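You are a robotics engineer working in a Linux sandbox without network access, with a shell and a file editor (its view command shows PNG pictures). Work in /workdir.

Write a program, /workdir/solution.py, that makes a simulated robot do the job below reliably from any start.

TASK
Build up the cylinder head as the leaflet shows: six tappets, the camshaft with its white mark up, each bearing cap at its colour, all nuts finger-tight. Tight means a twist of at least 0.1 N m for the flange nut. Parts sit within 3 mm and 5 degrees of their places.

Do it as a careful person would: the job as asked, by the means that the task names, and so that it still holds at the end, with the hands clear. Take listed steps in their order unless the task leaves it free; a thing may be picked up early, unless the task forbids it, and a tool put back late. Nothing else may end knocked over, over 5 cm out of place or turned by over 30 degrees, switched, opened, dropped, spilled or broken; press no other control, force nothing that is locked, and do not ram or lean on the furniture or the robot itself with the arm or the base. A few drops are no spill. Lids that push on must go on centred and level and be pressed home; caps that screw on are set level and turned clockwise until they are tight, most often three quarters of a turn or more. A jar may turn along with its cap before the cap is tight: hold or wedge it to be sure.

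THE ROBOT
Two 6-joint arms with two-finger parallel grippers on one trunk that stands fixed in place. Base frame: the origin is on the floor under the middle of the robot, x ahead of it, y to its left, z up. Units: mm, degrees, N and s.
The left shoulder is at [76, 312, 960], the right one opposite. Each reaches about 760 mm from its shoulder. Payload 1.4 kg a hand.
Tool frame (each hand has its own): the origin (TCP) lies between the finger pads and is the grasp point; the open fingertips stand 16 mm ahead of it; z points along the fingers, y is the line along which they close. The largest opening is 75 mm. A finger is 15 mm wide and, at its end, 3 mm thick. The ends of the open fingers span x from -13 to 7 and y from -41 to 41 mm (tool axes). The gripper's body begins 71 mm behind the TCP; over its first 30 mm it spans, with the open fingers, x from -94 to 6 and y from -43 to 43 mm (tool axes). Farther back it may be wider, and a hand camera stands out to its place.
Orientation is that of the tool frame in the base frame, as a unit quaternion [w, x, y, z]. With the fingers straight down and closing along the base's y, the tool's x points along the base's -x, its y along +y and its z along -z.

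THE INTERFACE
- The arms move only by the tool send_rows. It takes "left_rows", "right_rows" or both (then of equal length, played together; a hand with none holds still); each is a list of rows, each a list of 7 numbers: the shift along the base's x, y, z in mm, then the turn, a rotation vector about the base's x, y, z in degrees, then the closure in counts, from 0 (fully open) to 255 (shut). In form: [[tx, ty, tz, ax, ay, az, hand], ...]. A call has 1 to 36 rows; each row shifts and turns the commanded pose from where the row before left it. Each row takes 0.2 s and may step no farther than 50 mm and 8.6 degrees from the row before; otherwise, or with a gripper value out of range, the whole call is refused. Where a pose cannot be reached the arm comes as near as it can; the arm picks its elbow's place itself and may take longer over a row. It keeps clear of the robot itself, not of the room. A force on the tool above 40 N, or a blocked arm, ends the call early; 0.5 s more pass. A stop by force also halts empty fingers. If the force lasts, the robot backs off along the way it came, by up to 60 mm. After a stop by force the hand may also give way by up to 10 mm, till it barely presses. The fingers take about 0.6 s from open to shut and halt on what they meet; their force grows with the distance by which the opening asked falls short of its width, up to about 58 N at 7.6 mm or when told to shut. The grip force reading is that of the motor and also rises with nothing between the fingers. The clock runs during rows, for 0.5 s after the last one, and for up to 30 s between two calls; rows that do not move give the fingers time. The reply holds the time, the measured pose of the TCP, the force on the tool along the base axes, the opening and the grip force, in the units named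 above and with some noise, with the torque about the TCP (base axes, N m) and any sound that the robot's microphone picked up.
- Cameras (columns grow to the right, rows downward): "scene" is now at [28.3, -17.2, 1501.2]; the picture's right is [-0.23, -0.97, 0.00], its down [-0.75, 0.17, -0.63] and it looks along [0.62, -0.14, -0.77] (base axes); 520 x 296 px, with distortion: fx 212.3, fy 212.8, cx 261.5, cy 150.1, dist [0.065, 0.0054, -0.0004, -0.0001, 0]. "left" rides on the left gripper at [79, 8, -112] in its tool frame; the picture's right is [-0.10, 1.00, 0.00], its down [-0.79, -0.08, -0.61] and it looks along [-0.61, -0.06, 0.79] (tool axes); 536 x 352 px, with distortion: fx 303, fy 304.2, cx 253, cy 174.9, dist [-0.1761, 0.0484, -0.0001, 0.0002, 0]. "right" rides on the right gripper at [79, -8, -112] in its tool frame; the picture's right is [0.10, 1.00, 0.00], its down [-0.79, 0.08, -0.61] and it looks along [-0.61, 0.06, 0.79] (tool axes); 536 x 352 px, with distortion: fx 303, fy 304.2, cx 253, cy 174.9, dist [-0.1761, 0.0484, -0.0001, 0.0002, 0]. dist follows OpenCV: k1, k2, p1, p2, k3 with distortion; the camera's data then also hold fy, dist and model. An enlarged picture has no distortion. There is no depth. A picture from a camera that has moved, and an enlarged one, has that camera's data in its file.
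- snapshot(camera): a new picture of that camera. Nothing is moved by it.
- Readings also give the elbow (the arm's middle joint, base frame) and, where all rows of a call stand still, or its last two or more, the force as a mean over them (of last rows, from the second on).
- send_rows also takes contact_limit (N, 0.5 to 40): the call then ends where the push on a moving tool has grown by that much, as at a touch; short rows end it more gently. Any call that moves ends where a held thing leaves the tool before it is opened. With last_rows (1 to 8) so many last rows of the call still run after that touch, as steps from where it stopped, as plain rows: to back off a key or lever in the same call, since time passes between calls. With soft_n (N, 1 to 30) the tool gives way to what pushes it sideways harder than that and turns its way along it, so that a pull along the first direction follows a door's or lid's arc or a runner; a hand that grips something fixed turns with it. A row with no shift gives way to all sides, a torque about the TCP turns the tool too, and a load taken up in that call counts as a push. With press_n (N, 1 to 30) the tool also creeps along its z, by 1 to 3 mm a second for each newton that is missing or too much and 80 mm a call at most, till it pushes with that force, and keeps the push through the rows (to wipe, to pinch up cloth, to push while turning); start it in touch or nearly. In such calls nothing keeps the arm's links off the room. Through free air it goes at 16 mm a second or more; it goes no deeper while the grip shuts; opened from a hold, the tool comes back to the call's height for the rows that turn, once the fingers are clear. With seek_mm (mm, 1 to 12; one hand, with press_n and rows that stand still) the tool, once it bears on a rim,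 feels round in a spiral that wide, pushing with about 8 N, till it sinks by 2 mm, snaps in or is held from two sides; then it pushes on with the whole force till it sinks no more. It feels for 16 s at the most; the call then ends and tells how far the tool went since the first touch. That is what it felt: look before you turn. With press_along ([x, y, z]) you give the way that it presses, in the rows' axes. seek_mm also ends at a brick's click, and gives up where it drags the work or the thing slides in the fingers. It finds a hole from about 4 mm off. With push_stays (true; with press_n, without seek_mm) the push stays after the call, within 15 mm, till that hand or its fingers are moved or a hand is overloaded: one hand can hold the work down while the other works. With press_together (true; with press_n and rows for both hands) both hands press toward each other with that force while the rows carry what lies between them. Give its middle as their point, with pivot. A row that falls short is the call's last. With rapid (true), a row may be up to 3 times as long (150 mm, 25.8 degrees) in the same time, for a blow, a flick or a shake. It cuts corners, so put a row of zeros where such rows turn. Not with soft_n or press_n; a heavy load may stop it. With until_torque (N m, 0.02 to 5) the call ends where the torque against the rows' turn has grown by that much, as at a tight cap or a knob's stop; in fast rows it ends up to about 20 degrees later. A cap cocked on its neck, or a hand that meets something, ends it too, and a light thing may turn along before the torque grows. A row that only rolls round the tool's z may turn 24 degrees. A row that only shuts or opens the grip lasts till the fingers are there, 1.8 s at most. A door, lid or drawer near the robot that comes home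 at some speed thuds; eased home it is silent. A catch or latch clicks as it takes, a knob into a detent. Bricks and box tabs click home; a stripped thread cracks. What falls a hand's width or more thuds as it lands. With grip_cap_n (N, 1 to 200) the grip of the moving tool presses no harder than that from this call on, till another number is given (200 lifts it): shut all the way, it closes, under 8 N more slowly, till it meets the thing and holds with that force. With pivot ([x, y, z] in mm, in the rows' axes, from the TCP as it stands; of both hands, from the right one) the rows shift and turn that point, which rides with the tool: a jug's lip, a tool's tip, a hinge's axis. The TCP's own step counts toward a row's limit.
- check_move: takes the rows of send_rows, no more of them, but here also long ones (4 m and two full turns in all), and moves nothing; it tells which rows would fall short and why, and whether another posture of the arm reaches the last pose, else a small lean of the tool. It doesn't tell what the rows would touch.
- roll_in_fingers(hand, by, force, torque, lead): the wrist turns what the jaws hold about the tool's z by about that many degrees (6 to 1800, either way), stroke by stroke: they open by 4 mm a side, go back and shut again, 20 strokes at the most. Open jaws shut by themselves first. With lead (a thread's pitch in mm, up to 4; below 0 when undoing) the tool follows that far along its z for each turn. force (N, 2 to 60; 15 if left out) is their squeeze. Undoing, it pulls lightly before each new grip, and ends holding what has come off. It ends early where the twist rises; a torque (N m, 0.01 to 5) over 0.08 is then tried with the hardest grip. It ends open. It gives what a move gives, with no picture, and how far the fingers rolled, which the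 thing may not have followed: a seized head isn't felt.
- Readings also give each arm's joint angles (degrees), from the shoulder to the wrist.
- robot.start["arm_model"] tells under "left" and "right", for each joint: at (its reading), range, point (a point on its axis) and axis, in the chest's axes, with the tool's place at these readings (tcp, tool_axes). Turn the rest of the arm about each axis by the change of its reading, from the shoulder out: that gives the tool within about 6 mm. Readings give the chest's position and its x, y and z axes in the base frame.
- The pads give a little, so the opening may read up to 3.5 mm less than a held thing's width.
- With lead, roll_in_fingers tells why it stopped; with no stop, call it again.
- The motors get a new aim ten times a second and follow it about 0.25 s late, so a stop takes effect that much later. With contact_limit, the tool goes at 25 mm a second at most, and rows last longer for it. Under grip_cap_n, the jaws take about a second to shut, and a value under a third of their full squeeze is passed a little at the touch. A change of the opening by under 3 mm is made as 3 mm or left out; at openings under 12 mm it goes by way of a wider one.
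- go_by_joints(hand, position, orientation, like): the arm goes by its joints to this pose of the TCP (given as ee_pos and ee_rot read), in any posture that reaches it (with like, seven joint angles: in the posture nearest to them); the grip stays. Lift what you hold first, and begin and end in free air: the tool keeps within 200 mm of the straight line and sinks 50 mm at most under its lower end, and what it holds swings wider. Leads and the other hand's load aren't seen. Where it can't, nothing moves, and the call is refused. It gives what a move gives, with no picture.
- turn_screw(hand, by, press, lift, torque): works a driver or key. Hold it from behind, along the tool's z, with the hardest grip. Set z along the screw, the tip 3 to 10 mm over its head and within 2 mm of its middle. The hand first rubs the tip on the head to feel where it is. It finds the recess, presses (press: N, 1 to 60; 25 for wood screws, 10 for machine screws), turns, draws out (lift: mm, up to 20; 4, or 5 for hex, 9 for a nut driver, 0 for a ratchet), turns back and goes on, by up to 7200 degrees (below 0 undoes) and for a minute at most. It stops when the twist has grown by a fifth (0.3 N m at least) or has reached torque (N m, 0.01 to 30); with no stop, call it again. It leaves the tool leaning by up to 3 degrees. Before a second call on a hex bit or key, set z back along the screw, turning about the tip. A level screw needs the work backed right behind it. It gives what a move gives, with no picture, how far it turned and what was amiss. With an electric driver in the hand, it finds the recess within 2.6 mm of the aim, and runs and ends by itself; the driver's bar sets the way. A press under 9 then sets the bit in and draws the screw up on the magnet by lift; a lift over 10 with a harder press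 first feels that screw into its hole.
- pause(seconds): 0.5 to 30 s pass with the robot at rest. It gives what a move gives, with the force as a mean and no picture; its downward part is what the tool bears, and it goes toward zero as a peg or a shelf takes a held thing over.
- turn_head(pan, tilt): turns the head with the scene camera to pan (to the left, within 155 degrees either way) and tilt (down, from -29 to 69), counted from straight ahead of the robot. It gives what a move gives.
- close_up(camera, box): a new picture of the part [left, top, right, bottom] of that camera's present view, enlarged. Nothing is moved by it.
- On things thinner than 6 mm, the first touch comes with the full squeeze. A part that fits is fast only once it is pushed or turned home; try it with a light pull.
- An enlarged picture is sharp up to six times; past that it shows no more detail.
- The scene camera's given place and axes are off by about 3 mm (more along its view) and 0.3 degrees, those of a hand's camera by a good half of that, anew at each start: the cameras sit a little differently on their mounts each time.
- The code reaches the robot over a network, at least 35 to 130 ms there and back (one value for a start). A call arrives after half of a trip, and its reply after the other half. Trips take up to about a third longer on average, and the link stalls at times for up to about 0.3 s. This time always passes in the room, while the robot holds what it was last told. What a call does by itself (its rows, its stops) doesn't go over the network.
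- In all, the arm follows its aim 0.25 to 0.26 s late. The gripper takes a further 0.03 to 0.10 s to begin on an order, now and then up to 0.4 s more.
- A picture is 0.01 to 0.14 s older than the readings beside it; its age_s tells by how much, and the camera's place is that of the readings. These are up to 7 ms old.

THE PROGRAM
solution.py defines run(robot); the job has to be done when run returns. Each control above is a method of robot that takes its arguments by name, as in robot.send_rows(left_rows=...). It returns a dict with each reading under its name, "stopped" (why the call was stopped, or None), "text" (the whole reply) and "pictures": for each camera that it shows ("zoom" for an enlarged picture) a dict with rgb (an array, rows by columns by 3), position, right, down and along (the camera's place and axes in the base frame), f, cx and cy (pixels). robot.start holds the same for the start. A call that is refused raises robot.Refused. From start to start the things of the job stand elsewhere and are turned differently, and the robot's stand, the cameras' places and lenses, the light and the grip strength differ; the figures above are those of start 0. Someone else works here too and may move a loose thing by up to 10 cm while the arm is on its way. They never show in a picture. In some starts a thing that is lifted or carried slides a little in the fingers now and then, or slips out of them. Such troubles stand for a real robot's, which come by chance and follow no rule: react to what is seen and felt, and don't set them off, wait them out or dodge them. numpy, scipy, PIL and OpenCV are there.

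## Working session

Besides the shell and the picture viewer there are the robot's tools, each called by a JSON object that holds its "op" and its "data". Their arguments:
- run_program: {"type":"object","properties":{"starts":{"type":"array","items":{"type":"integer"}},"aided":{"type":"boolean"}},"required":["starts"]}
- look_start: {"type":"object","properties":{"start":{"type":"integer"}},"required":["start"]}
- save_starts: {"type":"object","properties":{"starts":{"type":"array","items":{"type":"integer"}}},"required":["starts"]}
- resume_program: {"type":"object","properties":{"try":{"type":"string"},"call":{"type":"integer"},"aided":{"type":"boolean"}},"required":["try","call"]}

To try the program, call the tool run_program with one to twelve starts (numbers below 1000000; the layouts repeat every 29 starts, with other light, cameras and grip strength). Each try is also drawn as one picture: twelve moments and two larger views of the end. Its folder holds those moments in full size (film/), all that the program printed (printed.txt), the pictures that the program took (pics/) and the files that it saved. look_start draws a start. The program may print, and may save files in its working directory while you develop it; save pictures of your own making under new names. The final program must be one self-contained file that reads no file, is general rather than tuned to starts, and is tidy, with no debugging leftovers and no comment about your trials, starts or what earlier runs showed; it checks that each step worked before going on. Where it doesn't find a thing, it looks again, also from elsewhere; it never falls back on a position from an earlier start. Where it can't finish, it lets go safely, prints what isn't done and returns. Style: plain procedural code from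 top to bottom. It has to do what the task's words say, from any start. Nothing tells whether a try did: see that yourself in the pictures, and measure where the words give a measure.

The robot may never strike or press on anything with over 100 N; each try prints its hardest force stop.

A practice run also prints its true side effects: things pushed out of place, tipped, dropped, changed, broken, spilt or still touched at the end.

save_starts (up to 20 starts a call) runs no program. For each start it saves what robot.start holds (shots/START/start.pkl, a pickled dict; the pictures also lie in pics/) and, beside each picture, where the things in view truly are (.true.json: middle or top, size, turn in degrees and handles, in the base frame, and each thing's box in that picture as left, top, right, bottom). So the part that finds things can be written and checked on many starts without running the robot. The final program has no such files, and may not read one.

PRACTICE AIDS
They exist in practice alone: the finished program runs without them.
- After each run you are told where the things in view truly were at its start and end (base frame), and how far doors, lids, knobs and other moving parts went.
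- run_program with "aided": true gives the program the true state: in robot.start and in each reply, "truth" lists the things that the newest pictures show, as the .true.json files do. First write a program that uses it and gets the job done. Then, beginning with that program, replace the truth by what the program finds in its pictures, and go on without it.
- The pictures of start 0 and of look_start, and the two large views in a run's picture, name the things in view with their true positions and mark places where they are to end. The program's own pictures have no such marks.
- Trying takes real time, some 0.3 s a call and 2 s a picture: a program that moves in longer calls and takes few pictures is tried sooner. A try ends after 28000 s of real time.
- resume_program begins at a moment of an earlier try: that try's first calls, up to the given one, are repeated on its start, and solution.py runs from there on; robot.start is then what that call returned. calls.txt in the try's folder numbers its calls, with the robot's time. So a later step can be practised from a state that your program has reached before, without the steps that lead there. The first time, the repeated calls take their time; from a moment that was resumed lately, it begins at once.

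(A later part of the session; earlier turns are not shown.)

View /workdir/runs/058_start217/film.png

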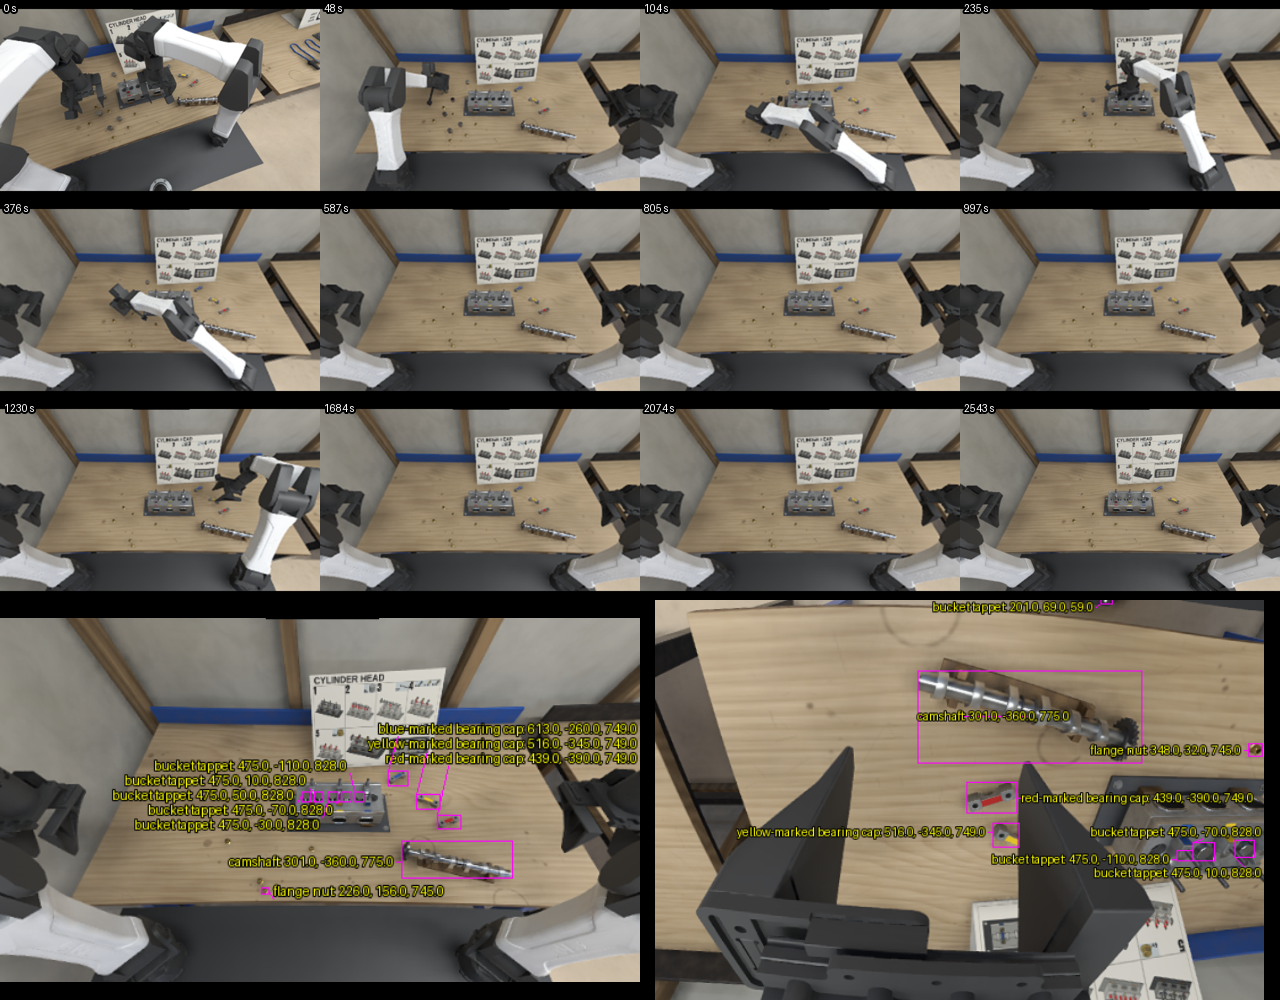

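```bash
cd /workdir; ls; wc -l src/*.py; cat mk.sh; cat src/6_plan.py
```

```text
ba0.py
ba1.py
ba2.py
ba3.py
base.py
dev.py
devlib.py
dig.py
dig2.py
dv.py
ed.py
exp_0.py
exp_a.py
exp_b.py
exp_c.py
exp_d.py
exp_drop.py
exp_e.py
exp_f.py
exp_g.py
exp_h.py
exp_i.py
exp_j.py
exp_k.py
exp_l.py
exp_m.py
exp_n.py
exp_p.py
exp_r.py
exp_s.py
exp_t.py
fric.py
geo.py
hooks.py
ik.py
kin.py
lg.py
lib.py
mk.sh
mkres.py
mont.py
pics
plot.py
py
runs
shots
solution.py
src
start0
summ.py
tmp
   202 src/1_kin.py
   225 src/2_move.py
   211 src/3_see.py
   231 src/4_models.py
    86 src/5_survey.py
   270 src/5b_parts.py
   343 src/6_plan.py
   239 src/7_handle.py
    91 src/8_nuts.py
   171 src/9_job.py
  2069 total
#!/bin/bash
# mk.sh [experiment.py]: builds lib.py (dev import) and solution.py
cd /workdir; cat src/[0-9]*.py > lib.py
if [ -n "$1" ]; then cat lib.py hooks.py $1 > solution.py; else cp lib.py solution.py; fi
python3 -c "import solution"


# ---------------------------------------------------------------- keeping clear

def block(a, b, spacing):
    """Points on the faces of the box with these opposite corners."""
    grid = np.stack(np.meshgrid(*[np.linspace(p, q, int(abs(p - q) / spacing) + 2) for p, q in zip(a, b)], indexing='ij'), -1)
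    on_face = np.ones(grid.shape[:3], bool)
    on_face[1:-1, 1:-1, 1:-1] = False
    return grid[on_face]


def finger_points(gap, spacing):
    """Points round the sections of both fingers."""
    rows = []
    for z in np.r_[np.arange(15, -20, -spacing), np.arange(-20, -71, -2 * spacing)]:
        back, front, thick = (np.interp(-z, [-section[0] for section in FINGER], [section[k] for section in FINGER]) for k in (1, 2, 3))
        ring = np.array([(back, 0, z), (back, thick, z), (front, thick, z), (front, 0, z), (back, 0, z)]) + (0, gap / 2, 0)
        step = spacing * (1 if z > -20 else 2)
        for a, b, apart in zip(ring, ring[1:], (5, step, 5, 2 * step)):
            rows.append(np.linspace(a, b, int(np.linalg.norm(b - a) / apart) + 1, endpoint=False))
    return np.vstack(rows + [row * (1, -1, 1) for row in rows])


BODY = np.vstack([block((-94, -43, -101), (6, 43, -71), 14), block((-84, -40, -205), (-4, 40, -101), 25)])
CAMERA = np.vstack([block((0, -5, -140), (75, 5, -120), 7.6),
                    apply(shift(79, 0, -112) @ spin(1, -37.6), block((-12.5, -12.5, -25), (12.5, 12.5, 0), 6.3))])


def obstacles(without=None):
    """Everything that stands about, as pairs of a pose and a solid."""
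    things = [(np.eye(4), HEAD_SOLIDS)] + list(world['fixtures'].values())
    things += [bulk(part) for part in world['parts'] if part is not without and part['state'] != 'held']
    return [(T, solid) for T, solids in things for solid in solids]


def clearance(points, around, thinnest=0):
    """For each set of points, its least distance (up to 30 mm) from the obstacles.

    These count as `thinnest` in radius at least, so that none slips between the points."""
    points = points.astype(np.float32)
    room = np.full(len(points), 30, np.float32)
    low, high = points.min(0), points.max(0)
    for T, (x, y, a, b, radius, bottom, top) in around:
        centre, radius = apply(T, (x, y, top)).astype(np.float32), max(radius, thinnest - max(a, b))
        extent = np.abs(T[:2, :2]) @ (a, b) + radius + 30
        near = (low[:, 2] < centre[2] + 30) & (low[:, :2] < centre[:2] + extent).all(1) & (high[:, :2] > centre[:2] - extent).all(1)
        if near.any():
            local = points[:, near] - centre
            flat = np.maximum(np.abs(local[..., :2] @ T[:2, :2].astype(np.float32)) - np.float32((a, b)), 0)
            room = np.minimum(room, np.maximum(np.hypot(flat[..., 0], flat[..., 1]) - radius, local[..., 2]).min(1))
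    return room


def hand_room(hand, poses, gap, around, spacing):
    """Clearance of the hand at these tool poses. The fingertips may come near the table."""
    bodies = ((apply(poses, BODY), 10), (apply(poses @ spin(2, 5.8 * HANDS[hand]), CAMERA), 0))
    room = np.min([np.minimum(clearance(body, around, thinnest), body[..., 2].min(1) - TABLE) for body, thinnest in bodies], 0) - 3
    fingers = apply(poses[room > 0], finger_points(gap, spacing))
    if len(fingers):
        room[room > 0] = np.min([room[room > 0], clearance(fingers, around), 8 * (fingers[..., 2].min(1) - TABLE)], 0)
    return room


def rising(hand, q, stride=20):
    """Postures ever higher than q: straight up while the arm is long enough, then by the shoulder."""
    path = [q]
    for _ in range(12):
        up = joints_for(hand, shift(0, 0, stride) @ tool_pose(hand, path[-1]))
        path.append(up if joint_room(up) > 3 and up[2] > LOW[2] + 10 else path[-1] - (0, stride / 8, 0, 0, 0, 0))
    return path


def over(hand, T, height):
    """The posture that high over the tool pose T."""
    q = joints_for(hand, T)
    if joint_room(q) < 1:
        raise Trouble('the %s arm cannot reach that far' % hand)
    return rising(hand, q, height / 4)[4]


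def lift(hand, height=32):
    follow(hand, rising(hand, arms[hand]['q'], height / 4)[1:5], free=False)


def travel(hand, goal, gap=None):
    """Goes to a posture by the lowest way that is well clear of everything.

    An arm that ends nearly stretched swings, so it comes to rest some way over its goal first."""
    arm, around, stretched = arms[hand], obstacles(), goal[2] < 45
    descent = rising(hand, goal, 10)[:4 * stretched + 1]
    up, down = rising(hand, arm['q']), rising(hand, descent[-1])
    best = (-np.inf,)
    for a, b in sorted(itertools.product((0, 1, 2, 4, 6, 9, 12), repeat=2), key=sum):
        poses = tool_pose(hand, np.linspace(up[a], down[b], int(np.abs(up[a] - down[b]).max() / 2.5) + 2))
        room = hand_room(hand, poses, max(arm['gap'], gap or 0), around, 8).min()
        if arm['part']:
            load = apply(poses @ arm['held'], np.vstack(hulls(arm['part']['kind'])))
            room = min(room, clearance(load, around).min(), load[..., 2].min() - TABLE)
        best = max(best, (room, a, b))
        if room > 20:
            break
    room, a, b = best
    if room < 3:
        raise Trouble('the %s hand has no clear way' % hand)
    if a:
        follow(hand, up[1:a + 1], rest=0)
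    slowing = [up[a] + share * (down[b] - up[a]) for share in (0.85, 0.93, 0.98) if np.abs(down[b] - up[a]).max() > 12]
    follow(hand, slowing + down[b::-1], gap)
    calm(hand)
    if stretched:
        follow(hand, descent[-2::-1])


# ---------------------------------------------------------------- choosing grips

def pinch(lowest, tilt, turn=0):
    """Tool pose that puts the fingertips over a point, their lowest corner at this height."""
    t = np.radians(tilt)
    return shift(0, 0, lowest + 5.6 * (np.cos(t) + abs(np.sin(t)))) @ reach(turn, tilt) @ shift(-0.3, 0, -9.4)


TILTS = (-20, -10, 0, 10, 20, 30, 38, 45, 50, 55)
# How deep a part is guided into its place before it is let go, and what it costs to make do with less.
SINKS = {'tappet': ((7, 0), (4, 4), (1, 11)), 'nut': ((5, 0),), 'cap': ((22, 0), (14, 4)), 'camshaft': ((7, 0),)}


def shaft_holds(roll):
    """Tool poses at the camshaft's point of balance, this far round from its mark, with their costs."""
    return [(shift(0, 40, 0) @ spin(1, roll) @ pinch(-7, tilt, turn), abs(tilt - 20) / 12) for tilt in range(-10, 45, 10) for turn in (-90, 90)]


def grips(kind):
    """Ways to hold a part: the tool's pose in its frame, how deep it is guided in, and a cost."""
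    steep = {tilt: max(0, tilt - 30) ** 2 / 40 for tilt in TILTS}
    if kind == 'tappet':
        return [(pinch(lowest, tilt), sink, cost + abs(tilt - 10) / 25 + steep[tilt] / 4) for tilt in TILTS
                for lowest, (sink, cost) in zip((13, 16, 18), SINKS[kind])] + [
            (pinch(lowest, tilt) @ shift(0, 0, -2.5), 1, 19) for lowest, tilt in ((17.5, 58), (19, 60))]
    if kind == 'nut':
        return [(pinch(4, tilt), 5, abs(tilt - 10) / 8 + steep[tilt] / 2) for tilt in TILTS]
    if kind == 'cap':
        return [(shift(np.clip((tilt - 21) / 6, -4, 3), 0, 0) @ pinch(9, tilt), sink, cost + abs(tilt - 10) / 12 + steep[tilt])
                for tilt in TILTS for sink, cost in SINKS[kind]]
    return [(grip, 7, cost + abs(roll) / 12) for roll in range(-50, 51, 10) for grip, cost in shaft_holds(roll)]


def sag(hand, q, kg):
    """How far a load draws the hand down."""
    torques = gravity_torques(hand, q, 1) - gravity_torques(hand, q, 0)
    return kg * np.radians(torques ** 2 / STIFFNESS).sum(-1) / 0.00981


def pose_costs(hand, poses, gap, around, spacing, rise, kg=0):
    """How awkward tool poses are, by the joints' and the hand's room; inf where they can't be had."""
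    cost, q, raised = np.full(poses.shape[:-2], np.inf), joints_for(hand, poses), joints_for(hand, shift(0, 0, rise) @ poses)
    joints = np.minimum(joint_room(q), joint_room(raised) + 3)
    ok = joints > 5
    if ok.any():
        room = hand_room(hand, poses[ok], gap, around, spacing)
        stretch = (45 / (np.minimum(q, raised)[ok, 2] - 14)) ** 4 + (sag(hand, q[ok], kg) / 25) ** 2
        cost[ok] = np.where(room > 0.5, 12 / np.maximum(room, 0.5), np.inf) + 40 / joints[ok] + stretch
    for other, failed in world['failures']:
        cost += 10 * (other == hand) * (np.linalg.norm((poses - failed) * (1, 1, 1, 0.015), axis=(-1, -2)) < 0.5)
    return cost


def attitudes(kind, task):
    """Turns under which a part may be taken, put down or fitted, with their costs."""
    if kind == 'camshaft':
        ways = [(0, 0, 0)]
    elif kind == 'cap':
        ways = [(end + askew, 0, abs(askew) / 4) for end in (0, 180) for askew in ((0, -15, 15, -30, 30) if task == 'take' else (0,))]
    else:
        rolls = (0, -4, 4) if (kind, task) == ('tappet', 'fit') else (0,)
        ways = [(turn, roll, abs(roll) / 2) for turn in range(0, 360, 10) for roll in rolls]
    turn, roll, cost = np.array(ways, float).T
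    return spin(2, turn) @ spin(0, roll), cost


def width_of(kind, grip):
    """How wide a part is between the fingers, and how wide they open to take it."""
    width, pads = KINDS[kind]['width'], apply(grip, PADS)
    play = KINDS[kind]['opening'] - width
    if kind == 'cap':
        width, play = (np.abs(grip[:3, 1]) @ (66, 12, 13.5), play) if abs(pads[0]) < 15 else (np.abs(grip[:3, 1]).sum() * 14 + 4, 15)
    if kind == 'tappet' and abs(pads[2] - 12) > 13.5:
        play = 11
    return width, min(OPEN, width + play)


def grip_costs(hand, part, T, task, ways):
    """For each way to hold a part at pose T, its least cost and the part's turn for that."""
    kg, (turns, extra) = KINDS[part['kind']]['kg'], attitudes(part['kind'], task)
    turned = shift(T[:3, 3]) @ turns @ shift(-T[:3, 3]) @ T
    poses = np.array([shift(0, 0, -sink * (task == 'fit')) @ turned @ grip for grip, sink, _ in ways])
    width, opening = width_of(part['kind'], ways[0][0])
    if task == 'fit':
        cost = pose_costs(hand, poses, width, obstacles(part), 2, ways[0][1] + 12, kg) + extra + [[way[2]] for way in ways]
    else:
        cost = pose_costs(hand, poses, opening, obstacles(part), 6, 25, kg) + extra
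    return cost.min(1), inv(T) @ turned[cost.argmin(1)]


def free_spots(part):
    """Poses at which a part could wait on the table, the handiest first."""
    grid = [(x, y, 0) for x in range(270, 560, 45) for y in range(-330, 331, 55)]
    grid = apply(world['base'], sorted(grid, key=lambda spot: np.hypot(spot[0] - 370, 0.6 * spot[1]))) * (1, 1, 0) + (0, 0, TABLE)
    turns = {'cap': range(0, 180, 45), 'camshaft': range(0, 360, 30)}.get(part['kind'], [0])
    outline = arc((0, 0, 0), 35 if part['kind'] == 'cap' else 15, 8)[:, :3]
    around, spots = obstacles(part), []
    if part['kind'] == 'camshaft':
        outline = block((-10, -122, 0), (10, 149, 0), 15)
        spots.append(world['fixtures']['cradle'][0] @ shift(0, 0, 35) @ inv(SHAFT_ON_TABLE))
    for spot in grid[grid[:, 0] > FRONT_EDGE + 55]:
        poses = shift(spot) @ spin(2, turns)
        points = apply(poses, outline)
        spots += list(poses[(clearance(points, around) > 25) & (points[..., 0].min(1) > FRONT_EDGE + 20)])
    return spots[:14 * len(turns)]


def cheapest(plans):
    """A plan is a cost, a part, a hand, the part's turn in the grip, the grip, and spots on
    the table where the part is to be put down for another grip, if there is need of that."""
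    return min(plans, key=lambda plan: plan[0], default=(np.inf,))


def route(parts, mouth):
    """The easiest plan to bring one of the standing parts to the pose `mouth`."""
    ways = grips(parts[0]['kind'])
    fitting = {hand: 2 * grip_costs(hand, parts[0], mouth, 'fit', ways)[0] for hand in HANDS}
    taking = [(part, hand, *grip_costs(hand, part, part['pose'], 'take', ways)) for part in parts for hand in HANDS]
    taking = [(part, hand, costs + 6 * misses_at(part['kind'], part['pose']), turns) for part, hand, costs, turns in taking]
    plans = [((costs + fitting[hand])[k], part, hand, turns[k], ways[k][0], [])
             for part, hand, costs, turns in taking for k in [(costs + fitting[hand]).argmin()]]
    least, spots = min(costs.min() for costs in fitting.values()), free_spots(parts[0])
    for spot in spots if cheapest(plans)[0] > least + 12 and parts[0]['kind'] != 'camshaft' else ():
        there = {hand: grip_costs(hand, parts[0], spot, 'put', ways)[0] for hand in HANDS}
        onward = 4 + min((there[hand] + fitting[hand]).min() for hand in HANDS)
        plans += [((costs + there[hand])[k] + onward + 8 * part.get('moves', 0), part, hand, turns[k], ways[k][0], [spot] + spots)
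                  for part, hand, costs, turns in taking for k in [(costs + there[hand]).argmin()]]
    if spots and cheapest(plans)[0] > least + 30:
        cost, part, *rest = rescue(parts)
        plans.append((cost + least + 22 + 8 * part.get('moves', 0), part, *rest))
    return cheapest(plans)


# A fallen part is set upright by taking it with the hand tilted one way and letting it go with the hand tilted the other.
# The camshaft is rolled in the same way, in the sense in which its far lobes need not climb over their noses.
TIPS = np.arange(-40, 56, 5)


def still_to_do(kind, T):
    """The cost of what is left to do to a part that is let go in pose T."""
    if kind == 'camshaft':
        roll = np.degrees(np.arctan2(-T[..., 2, 0], T[..., 2, 2]))
        return np.abs((45 - roll) % 360 - 45) / 2 + 8 * (1 - T[..., 1, 1])
    return np.interp(lean(T), (0, 35, 60, 90, 120, 180), (0, 10, 45, 40, 55, 80)) + 60 * np.abs(T[..., 2, 0]) * (kind == 'cap')


def holds_on(kind, T):
    """Where a part at pose T may be pinched: the point and the hand's azimuth. An upright cap can be had by either post too."""
    at = apply(T, (0, 0, 3)) if kind == 'nut' else middle(kind, T)
    if kind in ROUND:
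        on_end = not 30 < lean(T) < 150
        return [(at, bearing(T[:2, 0 if on_end else 2]) + turn) for turn in range(0, 360, 5 if on_end else 15 if kind == 'nut' else 90)]
    posts = [(apply(T, (x, 0, 9)), heading(T) + turn + askew) for x, turn in ((-26, 0), (26, 180)) for askew in range(-36, 37, 12)]
    return [(at, heading(T) + turn) for turn in range(0, 360, 90)] + posts * bool(lean(T) < 12)


def any_grip(hand, part, T):
    """The grip from which a part, lying at pose T, is best set upright, after its cost."""
    kind, around, floor = part['kind'], obstacles(part), floor_of(part['kind'], T)
    if kind == 'camshaft':
        ways, costs = zip(*[(grip, cost + still_to_do(kind, spin(1, np.array((-30, 0, 30)) - roll)).min())
                            for roll in range(0, 360, 10) for grip, cost in shaft_holds(roll)])
        costs = pose_costs(hand, T @ np.array(ways), KINDS[kind]['opening'], around, 6, 25, KINDS[kind]['kg']) + costs
        return costs.min(), ways[costs.argmin()]
    tips, options = np.radians(TIPS), []
    camera_clear = np.minimum(TABLE + 2.8 * (TIPS - 52), apply(T, hull(kind))[:, 2].max() - 6)
    for least in (1.5, 20) if kind == 'tappet' and not 30 < lean(T) < 150 else (1.5,):
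        for at, azimuth in holds_on(kind, T):
            lowest = np.maximum(np.maximum(floor + least, camera_clear), at[2] - 5.6 * (np.cos(tips) + np.abs(np.sin(tips))))
            poses = shift(*at[:2], 0) @ spin(2, azimuth) @ np.array([pinch(low, tilt) for low, tilt in zip(lowest, TIPS)])
            ways = inv(T) @ poses
            x, y, z = ways[:, :3, 1].T
            askew = {'tappet': 30 * z, 'cap': 20 * x * y, 'nut': 60 * z * np.hypot(x, y)}[kind]
            costs = pose_costs(hand, poses, width_of(kind, ways[0])[1], around, 4, 25) + least + np.abs(askew)
            costs += still_to_do(kind, reach(0, TIPS[1:-2, None]) @ inv(ways)).min(0)
            options.append((costs.min(), ways[costs.argmin()]))
        if np.isfinite(cheapest(options)[0]):
            break
    return cheapest(options)


def rescue(parts):
    """The easiest plan to take one of the parts in any way, and leave it on a free spot as nearly upright as can be."""
    return cheapest([(cost, part, hand, np.eye(4), grip, free_spots(part)) for part in parts for hand in HANDS
                     for cost, grip in [any_grip(hand, part, part['pose'])]])


def laid(kind, held, tilt):
    """The pose of a held part when the hand, at this tilt, lowers it onto a level face at the origin."""
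    T = reach(0, tilt) @ held
    lowest = min(floor_of(kind, T), -pinch(1, tilt)[2, 3])
    return shift(*-middle(kind, T)[:2], -lowest) @ T


def landing(hand, spots):
    """The best pose in which to let the held part go, on the first spot if that is handy; else where it was taken."""
    part, held = arms[hand]['part'], arms[hand]['held']
    kind, options = part['kind'], []
    if kind == 'camshaft':
        lies = SHAFT_ON_TABLE @ spin(1, np.arange(0, 360, 10))
    else:
        lies = np.array([np.eye(4)] + [laid(kind, held, tilt) for tilt in TIPS])
    for rank, spot in enumerate(spots):
        poses = spot @ attitudes(kind, 'put')[0][:, None] @ lies
        costs = pose_costs(hand, shift(0, 0, 2) @ poses @ inv(held), width_of(kind, inv(held))[1], obstacles(), 6, 25, KINDS[kind]['kg'])
        costs += still_to_do(kind, poses) + 2 * (lean(lies) > 0) + 6 * (rank > 0)
        options += [(row.min(), T[row.argmin()]) for row, T in zip(costs, poses) if np.isfinite(row.min())]
        if kind != 'camshaft' and any(cost < 12 for cost, _ in options):
            break
    options.sort(key=lambda option: option[0])
    if kind == 'camshaft':
        options = [(cost + min(route([dict(part, pose=T)], shift(0, 0, KINDS[kind]['mouth']))[0], 300), T) for cost, T in options[:24]]
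    elif options and lean(options[0][1]) > 40:
        options = [(cost + min(min(any_grip(other, part, T)[0] for other in HANDS), 200), T) for cost, T in options[:150:3]]
    return min(options, key=lambda option: option[0], default=(0, part['pose']))[1]


def vantage(spot):
    """The hand and posture from which a camera best looks past the head at a spot on the table."""
    ways = np.array([shift(*spot, TABLE) @ reach(azimuth, tilt) @ shift(-np.array(ahead)) for azimuth in range(-90, 91, 15)
                     for tilt in range(-20, 41, 10) for ahead in ((-40, 0, 190), (-15, 0, 140), (-90, 0, 190))])
    options = []
    for hand in HANDS:
        eyes = (ways @ arms[hand]['mount'])[:, :3, 3]
        hidden = [behind_head((*spot, TABLE - 25), eye) for eye in eyes]
        costs = 3 * pose_costs(hand, ways, OPEN, obstacles(), 8, 20) + np.linalg.norm(eyes[:, :2] - spot, axis=1) / 30 + 50 * np.array(hidden)
        options.append((costs.min(), hand, joints_for(hand, ways[costs.argmin()])))
    cost, hand, q = min(options, key=lambda option: option[0])
    return (hand, q) if cost < 50 else (None, None)
```

```bash
cd /workdir; cat src/9_job.py; cat src/2_move.py
```

```text
# ---------------------------------------------------------------- the job

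STEPS = ([('tappet', (0, y)) for y in BORES] + [('camshaft', (0, 0))] + [(colour + ' cap', (0, y)) for colour, y in BEARINGS.items()]
         + [('nut', (x, BEARINGS[colour])) for colour in ('yellow', 'red', 'blue') for x in (STUD_X, -STUD_X)])
HIDING_PLACES = [(105, 70), (105, -70)] + [(x, y) for y in (220, -220, 0, 420, -420) for x in (-170, 0, 170) if y or x < 0]


def mishaps():
    """What can end a step; a ValueError comes from a fit or a posture that has no solution."""
    return Trouble, ValueError, world['robot'].Refused


def park(*hands):
    for hand in hands:
        if np.abs(arms[hand]['q'] - parked(hand)).max() > 8:
            travel(hand, parked(hand))
            go_by_joints(hand, parked(hand))


def clear_for(hand):
    park(*set(HANDS) - {hand})


def get_bearings(hand):
    """Learns an arm's errors from two looks at the head, with the arm well short of its full length."""
    s, seen = HANDS[hand], 0
    for place, azimuth in (((-70, 70 * s, 110), -25), ((-40, 60 * s, 90), -60), ((-90, 30 * s, 110), -40), ((-60, 90 * s, 130), -50)):
        ways = [shift(place) @ spin(2, azimuth * s) @ shift(-back, 0, 0) @ reach(0, 25) for back in range(0, 240, 10)]
        ways = joints_for(hand, np.array(ways))
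        follow(hand, [ways[np.minimum(joint_room(ways), 22).argmax()]], 30)
        calm(hand)
        seen += sight_head(hand, [take(hand)], 18 if seen else 45) > 0.4
        if seen == 2:
            return park(hand)
    raise Trouble('the %s hand does not see the head' % hand)


def get_ready():
    for hand in HANDS:
        go_by_joints(hand, parked(hand))
    find_head()
    survey()
    for hand in HANDS:
        find_fingers(hand)
        get_bearings(hand)


def loose(name):
    return [part for part in world['parts'] if part['name'] == name and part['state'] == 'loose']


def search(name):
    """Looks for a missing part with the hands' cameras: behind the head, and everywhere if there is no other like it."""
    known = loose(name)
    for spot in HIDING_PLACES[:2 if known else None]:
        hand, q = vantage(spot)
        if hand:
            clear_for(hand)
            travel(hand, q, OPEN)
            view = take(hand)
            sight_head(hand, [view])
            guesses = [(score, middle(kind_of(hinted), tries[0]), view, None) for score, hinted, tries, _ in recognise([view])
                       if hinted != 'camshaft' and (hinted == 'nut') == (name == 'nut')]
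            if not loose(name) and name != 'camshaft':
                find_fallen(name, guesses)
            if len(loose(name)) > len(known):
                return loose(name)[len(known):]
    return known


def bring(parts, place):
    """Brings one of the parts to a place on the head, by way of the table where it needs another grip."""
    mouth = shift(*place, KINDS[parts[0]['kind']]['mouth'])
    for _ in range(12):
        upright = [part for part in parts if stands(part) or part['kind'] == 'camshaft']
        cost, *plan = rescue([part for part in parts if not stands(part) and part['kind'] != 'camshaft'])
        if upright and cost == np.inf:
            cost, *plan = route(upright, mouth)
        if cost == np.inf:
            break
        part, hand, turn, grip, spots = plan
        clear_for(hand)
        if not pick(hand, part, turn, grip):
            continue
        if spots:
            put_down(hand, spots)
            continue
        insert(hand, mouth)
        world['parts'] = [other for other in world['parts'] if other is not part]
        return
    raise Trouble('no hand can bring the %s to its place' % parts[0]['name'])


def is_seated(part, within):
    """Whether a part is seen to lie within that distance of its place, and the camshaft with its mark up."""
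    off = step_between(shift(*part['place'], KINDS[part['kind']]['seat']), part['pose'])
    return np.linalg.norm(off[:3]) < within and (part['kind'] != 'camshaft' or np.linalg.norm(off[3:]) < 3.5)


def make_safe():
    """Puts down whatever is held, and takes both hands clear."""
    for hand, arm in arms.items():
        for _ in range(3):
            try:
                if arm['part']:
                    lift(hand)
                    put_down(hand, free_spots(arm['part']))
                elif np.abs(arm['q'] - parked(hand)).max() > 8:
                    set_fingers(hand, min(OPEN, arm['gap'] + 14))
                    lift(hand, 48)
                park(hand)
                break
            except mishaps() as trouble:
                print('While clearing away:', trouble)


def install(name, place):
    """Keeps at one part until the scene camera shows it in its place."""
    before, tight, fruitless, presses = view_of_head(), name != 'nut', 0, 0
    for attempt in range(16):
        try:
            park(*HANDS)
            part = newly_at(name, place, before, view_of_head()) if attempt else None
            if attempt and not part:
                survey()
            world['parts'] = [other for other in world['parts'] if other.get('place') != place or other['state'] == 'fitted'] + [part] * bool(part)
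            if not part:
                parts = search(name) if name in missing() and (attempt % 4 < 2 or not loose(name)) else loose(name)
                if not parts:
                    fruitless += 1
                    world['failures'].clear()
                    raise Trouble('no %s is to be found' % name)
                bring(parts, place)
            elif tight and is_seated(part, 2.5 + presses / 2):
                part.update(state='fitted', pose=shift(*place, KINDS[part['kind']]['seat']))
                return
            elif name == 'nut':
                tighten(part)
                tight = True
            elif name != 'camshaft' and part['pose'][2, 3] < KINDS[part['kind']]['mouth'] - 2 and presses < 4:
                presses += 1
                press_home(part, 3 + 3 * presses)
            else:
                bring([part], place)
        except mishaps() as trouble:
            print('At the %s: %s' % (name, trouble))
            make_safe()
            if any(arm['part'] for arm in arms.values()) or fruitless > 2:
                break
    raise Trouble('the %s could not be fitted' % name)


def run(robot):
    wake(robot)
    done = 0
    try:
        get_ready()
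        for name, place in STEPS:
            if done and kind_of(name) != kind_of(STEPS[done - 1][0]):
                survey()
            install(name, place)
            done += 1
    except mishaps() as trouble:
        print('Giving up:', trouble)
        make_safe()
    for name, place in STEPS[done:]:
        print('Not done: the %s at %s on the head' % (name, place))
    if done == len(STEPS):
        print('The head is built up and all nuts are tight.')


# ---------------------------------------------------------------- moving
# Each joint is a spring that sticks until its command leads it by a degree or so. All
# moves are therefore made in joint angles, with that lead added, and only then turned
# into rows. The smallest steps are made by short kicks, or by a shaking that dies away.

STIFFNESS = np.array([1.4, 1.4, 1.4, 0.175, 0.175, 0.175])
LEAD = np.array([0.3, 1.45, 0.6, 0.7, 0.65, 0.5])
KICK = np.array([0.75, 2.2, 1.2, 1.1, 1.2, 0.8])
SHAKEN = np.array([True, False, False, False, True, True])
BACKLASH = np.array([0.15, 0, 0, 0, 0.12, 0.1])
HEAVY = 0.3


def read_pose(reply, hand):
    T = shift(reply[hand + '_ee_pos'])
    T[:3, :3] = Rotation.from_quat(np.roll(reply[hand + '_ee_rot'], -1)).as_matrix()
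    return T


def note(reply):
    """Takes in a reply's readings. The tool's pose refines the coarser joint angles."""
    for hand, arm in arms.items():
        q = np.delete(reply[hand + '_joint angles'], 2)
        weight = np.array([1 / 0.08] * 3 + [1 / 0.06] * 3)
        A = np.vstack([jacobian(hand, q) * weight[:, None], np.eye(6) / 0.03])
        miss = step_between(forward(hand, q), read_pose(reply, hand)) * weight
        q = arm['read'] = q + np.linalg.lstsq(A, np.r_[miss, np.zeros(6)], rcond=None)[0]
        q = np.clip(arm.get('q', q), q - BACKLASH, q + BACKLASH)
        keep = np.ones(30)
        keep[LOCAL] = np.exp(-np.abs(q - arm.get('q', q)).sum() / 12)
        arm['errors'] = arm['errors'] * keep
        arm['doubt'] = arm['doubt'] * np.outer(keep, keep) + np.diag((1 - keep ** 2) * ERROR_SPREAD ** 2)
        arm.update(q=q, gap=reply[hand + '_finger_gap'], force=np.array(reply[hand + '_wrist_force']))
    return reply


def hold(hand, part):
    arms[hand].update(part=part, load=KINDS[part['kind']]['kg'] if part else 0)


def rows_for(hand, commands):
    """Rows that take the commanded posture through (joint angles, opening) pairs.

    The robot rounds each row, so what is lost by that is carried on to the next."""
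    arm, rows = arms[hand], []
    for q, gap in commands:
        probe = forward(hand, np.linspace(arm['aim'], q, 6))
        steps = np.array([step_between(a, b) for a, b in zip(probe, probe[1:])])
        longest = 5 * max(np.linalg.norm(steps[:, :3], axis=1).max() / 45, np.linalg.norm(steps[:, 3:], axis=1).max() / 8)
        poses = forward(hand, np.linspace(arm['aim'], q, int(longest) + 2))
        for a, b in zip(poses, poses[1:]):
            step = step_between(a, b) + arm['owed']
            row = np.r_[step[:3].round(1), step[3:].round(2)]
            rows.append([*row.tolist(), int(round(np.clip(255 * (1 - gap / OPEN), 0, 255)))])
            arm['owed'] = step - row
        arm['aim'], arm['asked'] = q, gap
    return rows


def send(hand, commands, **options):
    """Runs the commands, and makes sure that they ran out and that nothing was lost."""
    arm = arms[hand]
    if not np.isfinite([q for q, _ in commands]).all():
        raise Trouble('the %s arm cannot reach that far' % hand)
    rows = rows_for(hand, commands)
    for first in range(0, len(rows), 36):
        reply = note(world['robot'].send_rows(**{hand + '_rows': rows[first:first + 36]}, **options))
        stop = reply['stopped'] or 'out of reach' * ('out of reach' in reply['text'])
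        if stop:
            wanted, arm['aim'] = arm['aim'], arm['read']
            if 'blocked' in stop and 'row %d ' % len(rows) in stop and arrives_after_all(hand, wanted):
                stop = ''
        part = arm['part']
        if part and ('left the tool' in stop or arm['gap'] < 0.6 * KINDS[part['kind']]['width']):
            hold(hand, None)
            raise Trouble('the %s has slipped out' % part['name'])
        if stop:
            raise Trouble('the %s arm did not get there: %s' % (hand, stop))


def arrives_after_all(hand, command):
    """Gives an arm that is told as blocked, though nothing pushes on it, the time to come to its command."""
    arm = arms[hand]
    if np.linalg.norm(arm['force']) > 20:
        return False
    go_by_joints(hand, command)
    note(world['robot'].pause(seconds=4))
    return np.abs(resting(hand, arm['q']) - command).max() < 5


def lead_for(hand, q, force, point):
    """The lead with which the joints exert a force (N) at a point of the tool."""
    return np.degrees(jacobian(hand, q, point)[:3].T @ force) / 1000 / STIFFNESS


def resting(hand, q):
    """The command that holds a posture with no joint about to slip."""
    arm = arms[hand]
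    return q + arm['lead'].mean(0) + lead_for(hand, q, (0, 0, 9.81 * arm['load']), arm['load_at'])


def slackened(hand, q):
    """The resting command, let down a little where it would lead so far that the arm counted as blocked."""
    command = resting(hand, q)
    lead = np.linalg.norm((forward(hand, command) - forward(hand, q))[:3, 3])
    return command + np.clip((lead - 66) / 22, 0, 0.6) * LEAD * (0, 1, 1, 1, 0, 0)


def follow(hand, path, gap=None, free=True, rest=1, regrip=None, **options):
    """Follows a path of motor angles; in free air it also learns each joint's lead.

    The fingers go to `regrip` before the arm starts, or to `gap` while it moves."""
    arm = arms[hand]
    wanted, path = path, list(np.clip(path, np.minimum(LOW + 1, arm['q']), np.maximum(HIGH - 1, arm['q'])))
    if not (np.abs(np.subtract(wanted, path)) < 4).all():
        raise Trouble('the %s arm cannot reach that far' % hand)
    ways = np.diff([arm['q']] + list(path), axis=0)
    commands = [resting(hand, q) + np.clip(way / 0.05, -1, 1) * (arm['lead'][1] - arm['lead'][0]) / 2 for q, way in zip(path, ways)]
    gap = next(value for value in (regrip, gap, arm['asked']) if value is not None)
    commands += commands[-1:] * rest
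    if arm['load'] > HEAVY:
        commands += [commands[-1], slackened(hand, path[-1])]
    send(hand, [(q, gap) for q in [arm['aim']] * (regrip is not None) + commands], **options)
    for j in np.flatnonzero(np.abs(ways[-3:].sum(0)) > 1.5) if free else ():
        arm['lead'][int(ways[-1, j] > 0), j] += np.clip(0.3 * (path[-1][j] - arm['q'][j]), -0.25, 0.25)
    usual = np.array([-LEAD, LEAD])
    arm['lead'] = np.clip(arm['lead'], usual - 0.9 * LEAD, usual + 0.9 * LEAD)


def calm(hand):
    """Waits till an arm has stopped swinging."""
    for _ in range(8):
        before = tool_pose(hand)
        note(world['robot'].pause(seconds=0.5))
        if np.linalg.norm((tool_pose(hand) - before)[:3, 3]) < 0.6:
            return


def straight(start, end, stride):
    """Poses along the straight way to `end`, at most `stride` mm apart."""
    step = step_between(start, end)
    n = int(max(np.linalg.norm(step[:3]), 6 * np.linalg.norm(step[3:])) / stride) + 1
    return np.array([shift(start[:3, 3]) @ pose(step * k / n) @ shift(-start[:3, 3]) @ start for k in range(1, n + 1)])


def line(hand, T, stride=20, **options):
    """Moves the tool along a straight line to the pose T."""
    follow(hand, list(joints_for(hand, straight(tool_pose(hand), T, stride))), **options)


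def nudge(hand, change):
    """Turns the joints by small angles, and learns from how far they went."""
    arm = arms[hand]
    goal, way, side = arm['q'] + change, np.sign(change), (change > 0).astype(int)
    shaken = (change != 0) & SHAKEN
    kicked = (change != 0) & ~SHAKEN & (np.abs(change) < 0.7)
    commands = np.tile(resting(hand, goal - change * kicked), (17 if shaken.any() else 5, 1))
    commands[-1] = slackened(hand, goal - change * kicked)
    commands[:4] += ~kicked * ~shaken * way * (arm['lead'][1] - arm['lead'][0]) / 2
    commands[0] += kicked * way * (arm['kick'][side, range(6)] + np.abs(change) / 0.42)
    for k, size in enumerate(np.linspace(1.8, 0.8, len(commands) - 1)):
        commands[k] += shaken * KICK * size * np.cos(np.radians(90 * k + np.array((0, 0, 0, 0, 0, 90))))
    send(hand, [(command, arm['asked']) for command in commands])
    arm['q'] = np.where(shaken, arm['read'], arm['q'])
    for j, (short, went) in enumerate(zip(goal - arm['q'], arm['q'] - goal + change)):
        if SHAKEN[j]:
            arm['lead'][:, j] += 0.6 * shaken[j] * np.clip(short, -0.4, 0.4)
        elif not change[j] or (kicked[j] and way[j] * went < -0.1):
            arm['lead'][:, j] -= 0.8 * np.clip(went, -0.4, 0.4)
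        elif kicked[j]:
            arm['kick'][side[j], j] = np.clip(arm['kick'][side[j], j] + 1.4 * way[j] * short, 0.4 * KICK[j], 2 * KICK[j])
        else:
            arm['lead'][:, j] += np.roll((0.6, 0.3), side[j]) * np.clip(short, -0.8, 0.8)


def miss_at(hand, T, point, glide):
    """What a point of the tool lacks to its place in pose T, and how the joints mend that.

    With `glide`, the height apart, it is what would be lacking after the shoulder alone
    had brought the point down."""
    miss = step_between(tool_pose(hand) @ shift(point), T @ shift(point))
    J = np.kron(np.eye(2), world['base'][:3, :3]) @ jacobian(hand, arms[hand]['q'], point)
    slide = np.eye(6) - glide * np.outer(J[:, 1] / J[2, 1] * (1, 1, 0, 1, 1, 1), (0, 0, 1, 0, 0, 0))
    return slide @ miss, slide @ J


def settle(hand, T, slack, point=(0, 0, 0), hover=0, tries=8):
    """Nudges as few joints as will do till the tool is at pose T, or hovers that high over it.

    `slack` is what is allowed along each axis and about each. Returns the miss in slacks.
    The elbow is kept from drifting toward full stretch."""
    jitter = np.array([0.07, 0.25, 0.5, 0.1, 0.07, 0.12])
    slack, least = np.array(slack, float), np.inf
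    elbow = np.nan_to_num(joints_for(hand, shift(0, 0, hover) @ T)[2], nan=LOW[2])
    for attempt in range(tries + 1):
        miss, J = miss_at(hand, T, point, hover > 0)
        miss, J = (miss + (0, 0, hover, 0, 0, 0)) / slack, J / slack[:, None]
        size = np.linalg.norm(miss)
        least = min(least, size)
        if size < 1 or size > least + 3 or attempt == tries:
            return size
        miss, J = np.r_[miss, (elbow - arms[hand]['q'][2]) / 3], np.vstack([J, np.eye(6)[2] / 3])
        options = []
        for used in np.array(list(itertools.product((False, True), repeat=6)))[1:]:
            change = np.zeros(6)
            change[used] = np.linalg.lstsq(J[:, used], miss, rcond=None)[0]
            cost = ((J @ change - miss) ** 2).sum() + ((J * used * (jitter + 0.1 * np.abs(change))) ** 2).sum()
            options.append((cost + min(joint_room(arms[hand]['q'] + change), 0) ** 2, change))
        nudge(hand, min(options, key=lambda option: option[0])[1])


def go_by_joints(hand, q):
    """A move after which the commanded posture is known exactly."""
    T = forward(hand, q)
    note(world['robot'].go_by_joints(hand=hand, position=T[:3, 3].tolist(), like=np.insert(q, 2, 0).tolist(),
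                                     orientation=np.roll(Rotation.from_matrix(T[:3, :3]).as_quat(), 1).tolist()))
    arms[hand]['aim'] = q


def set_fingers(hand, gap, force=None):
    options = {} if force is None else {'grip_cap_n': force}
    send(hand, [(arms[hand]['aim'], gap)], **options)
    return arms[hand]['gap']
```

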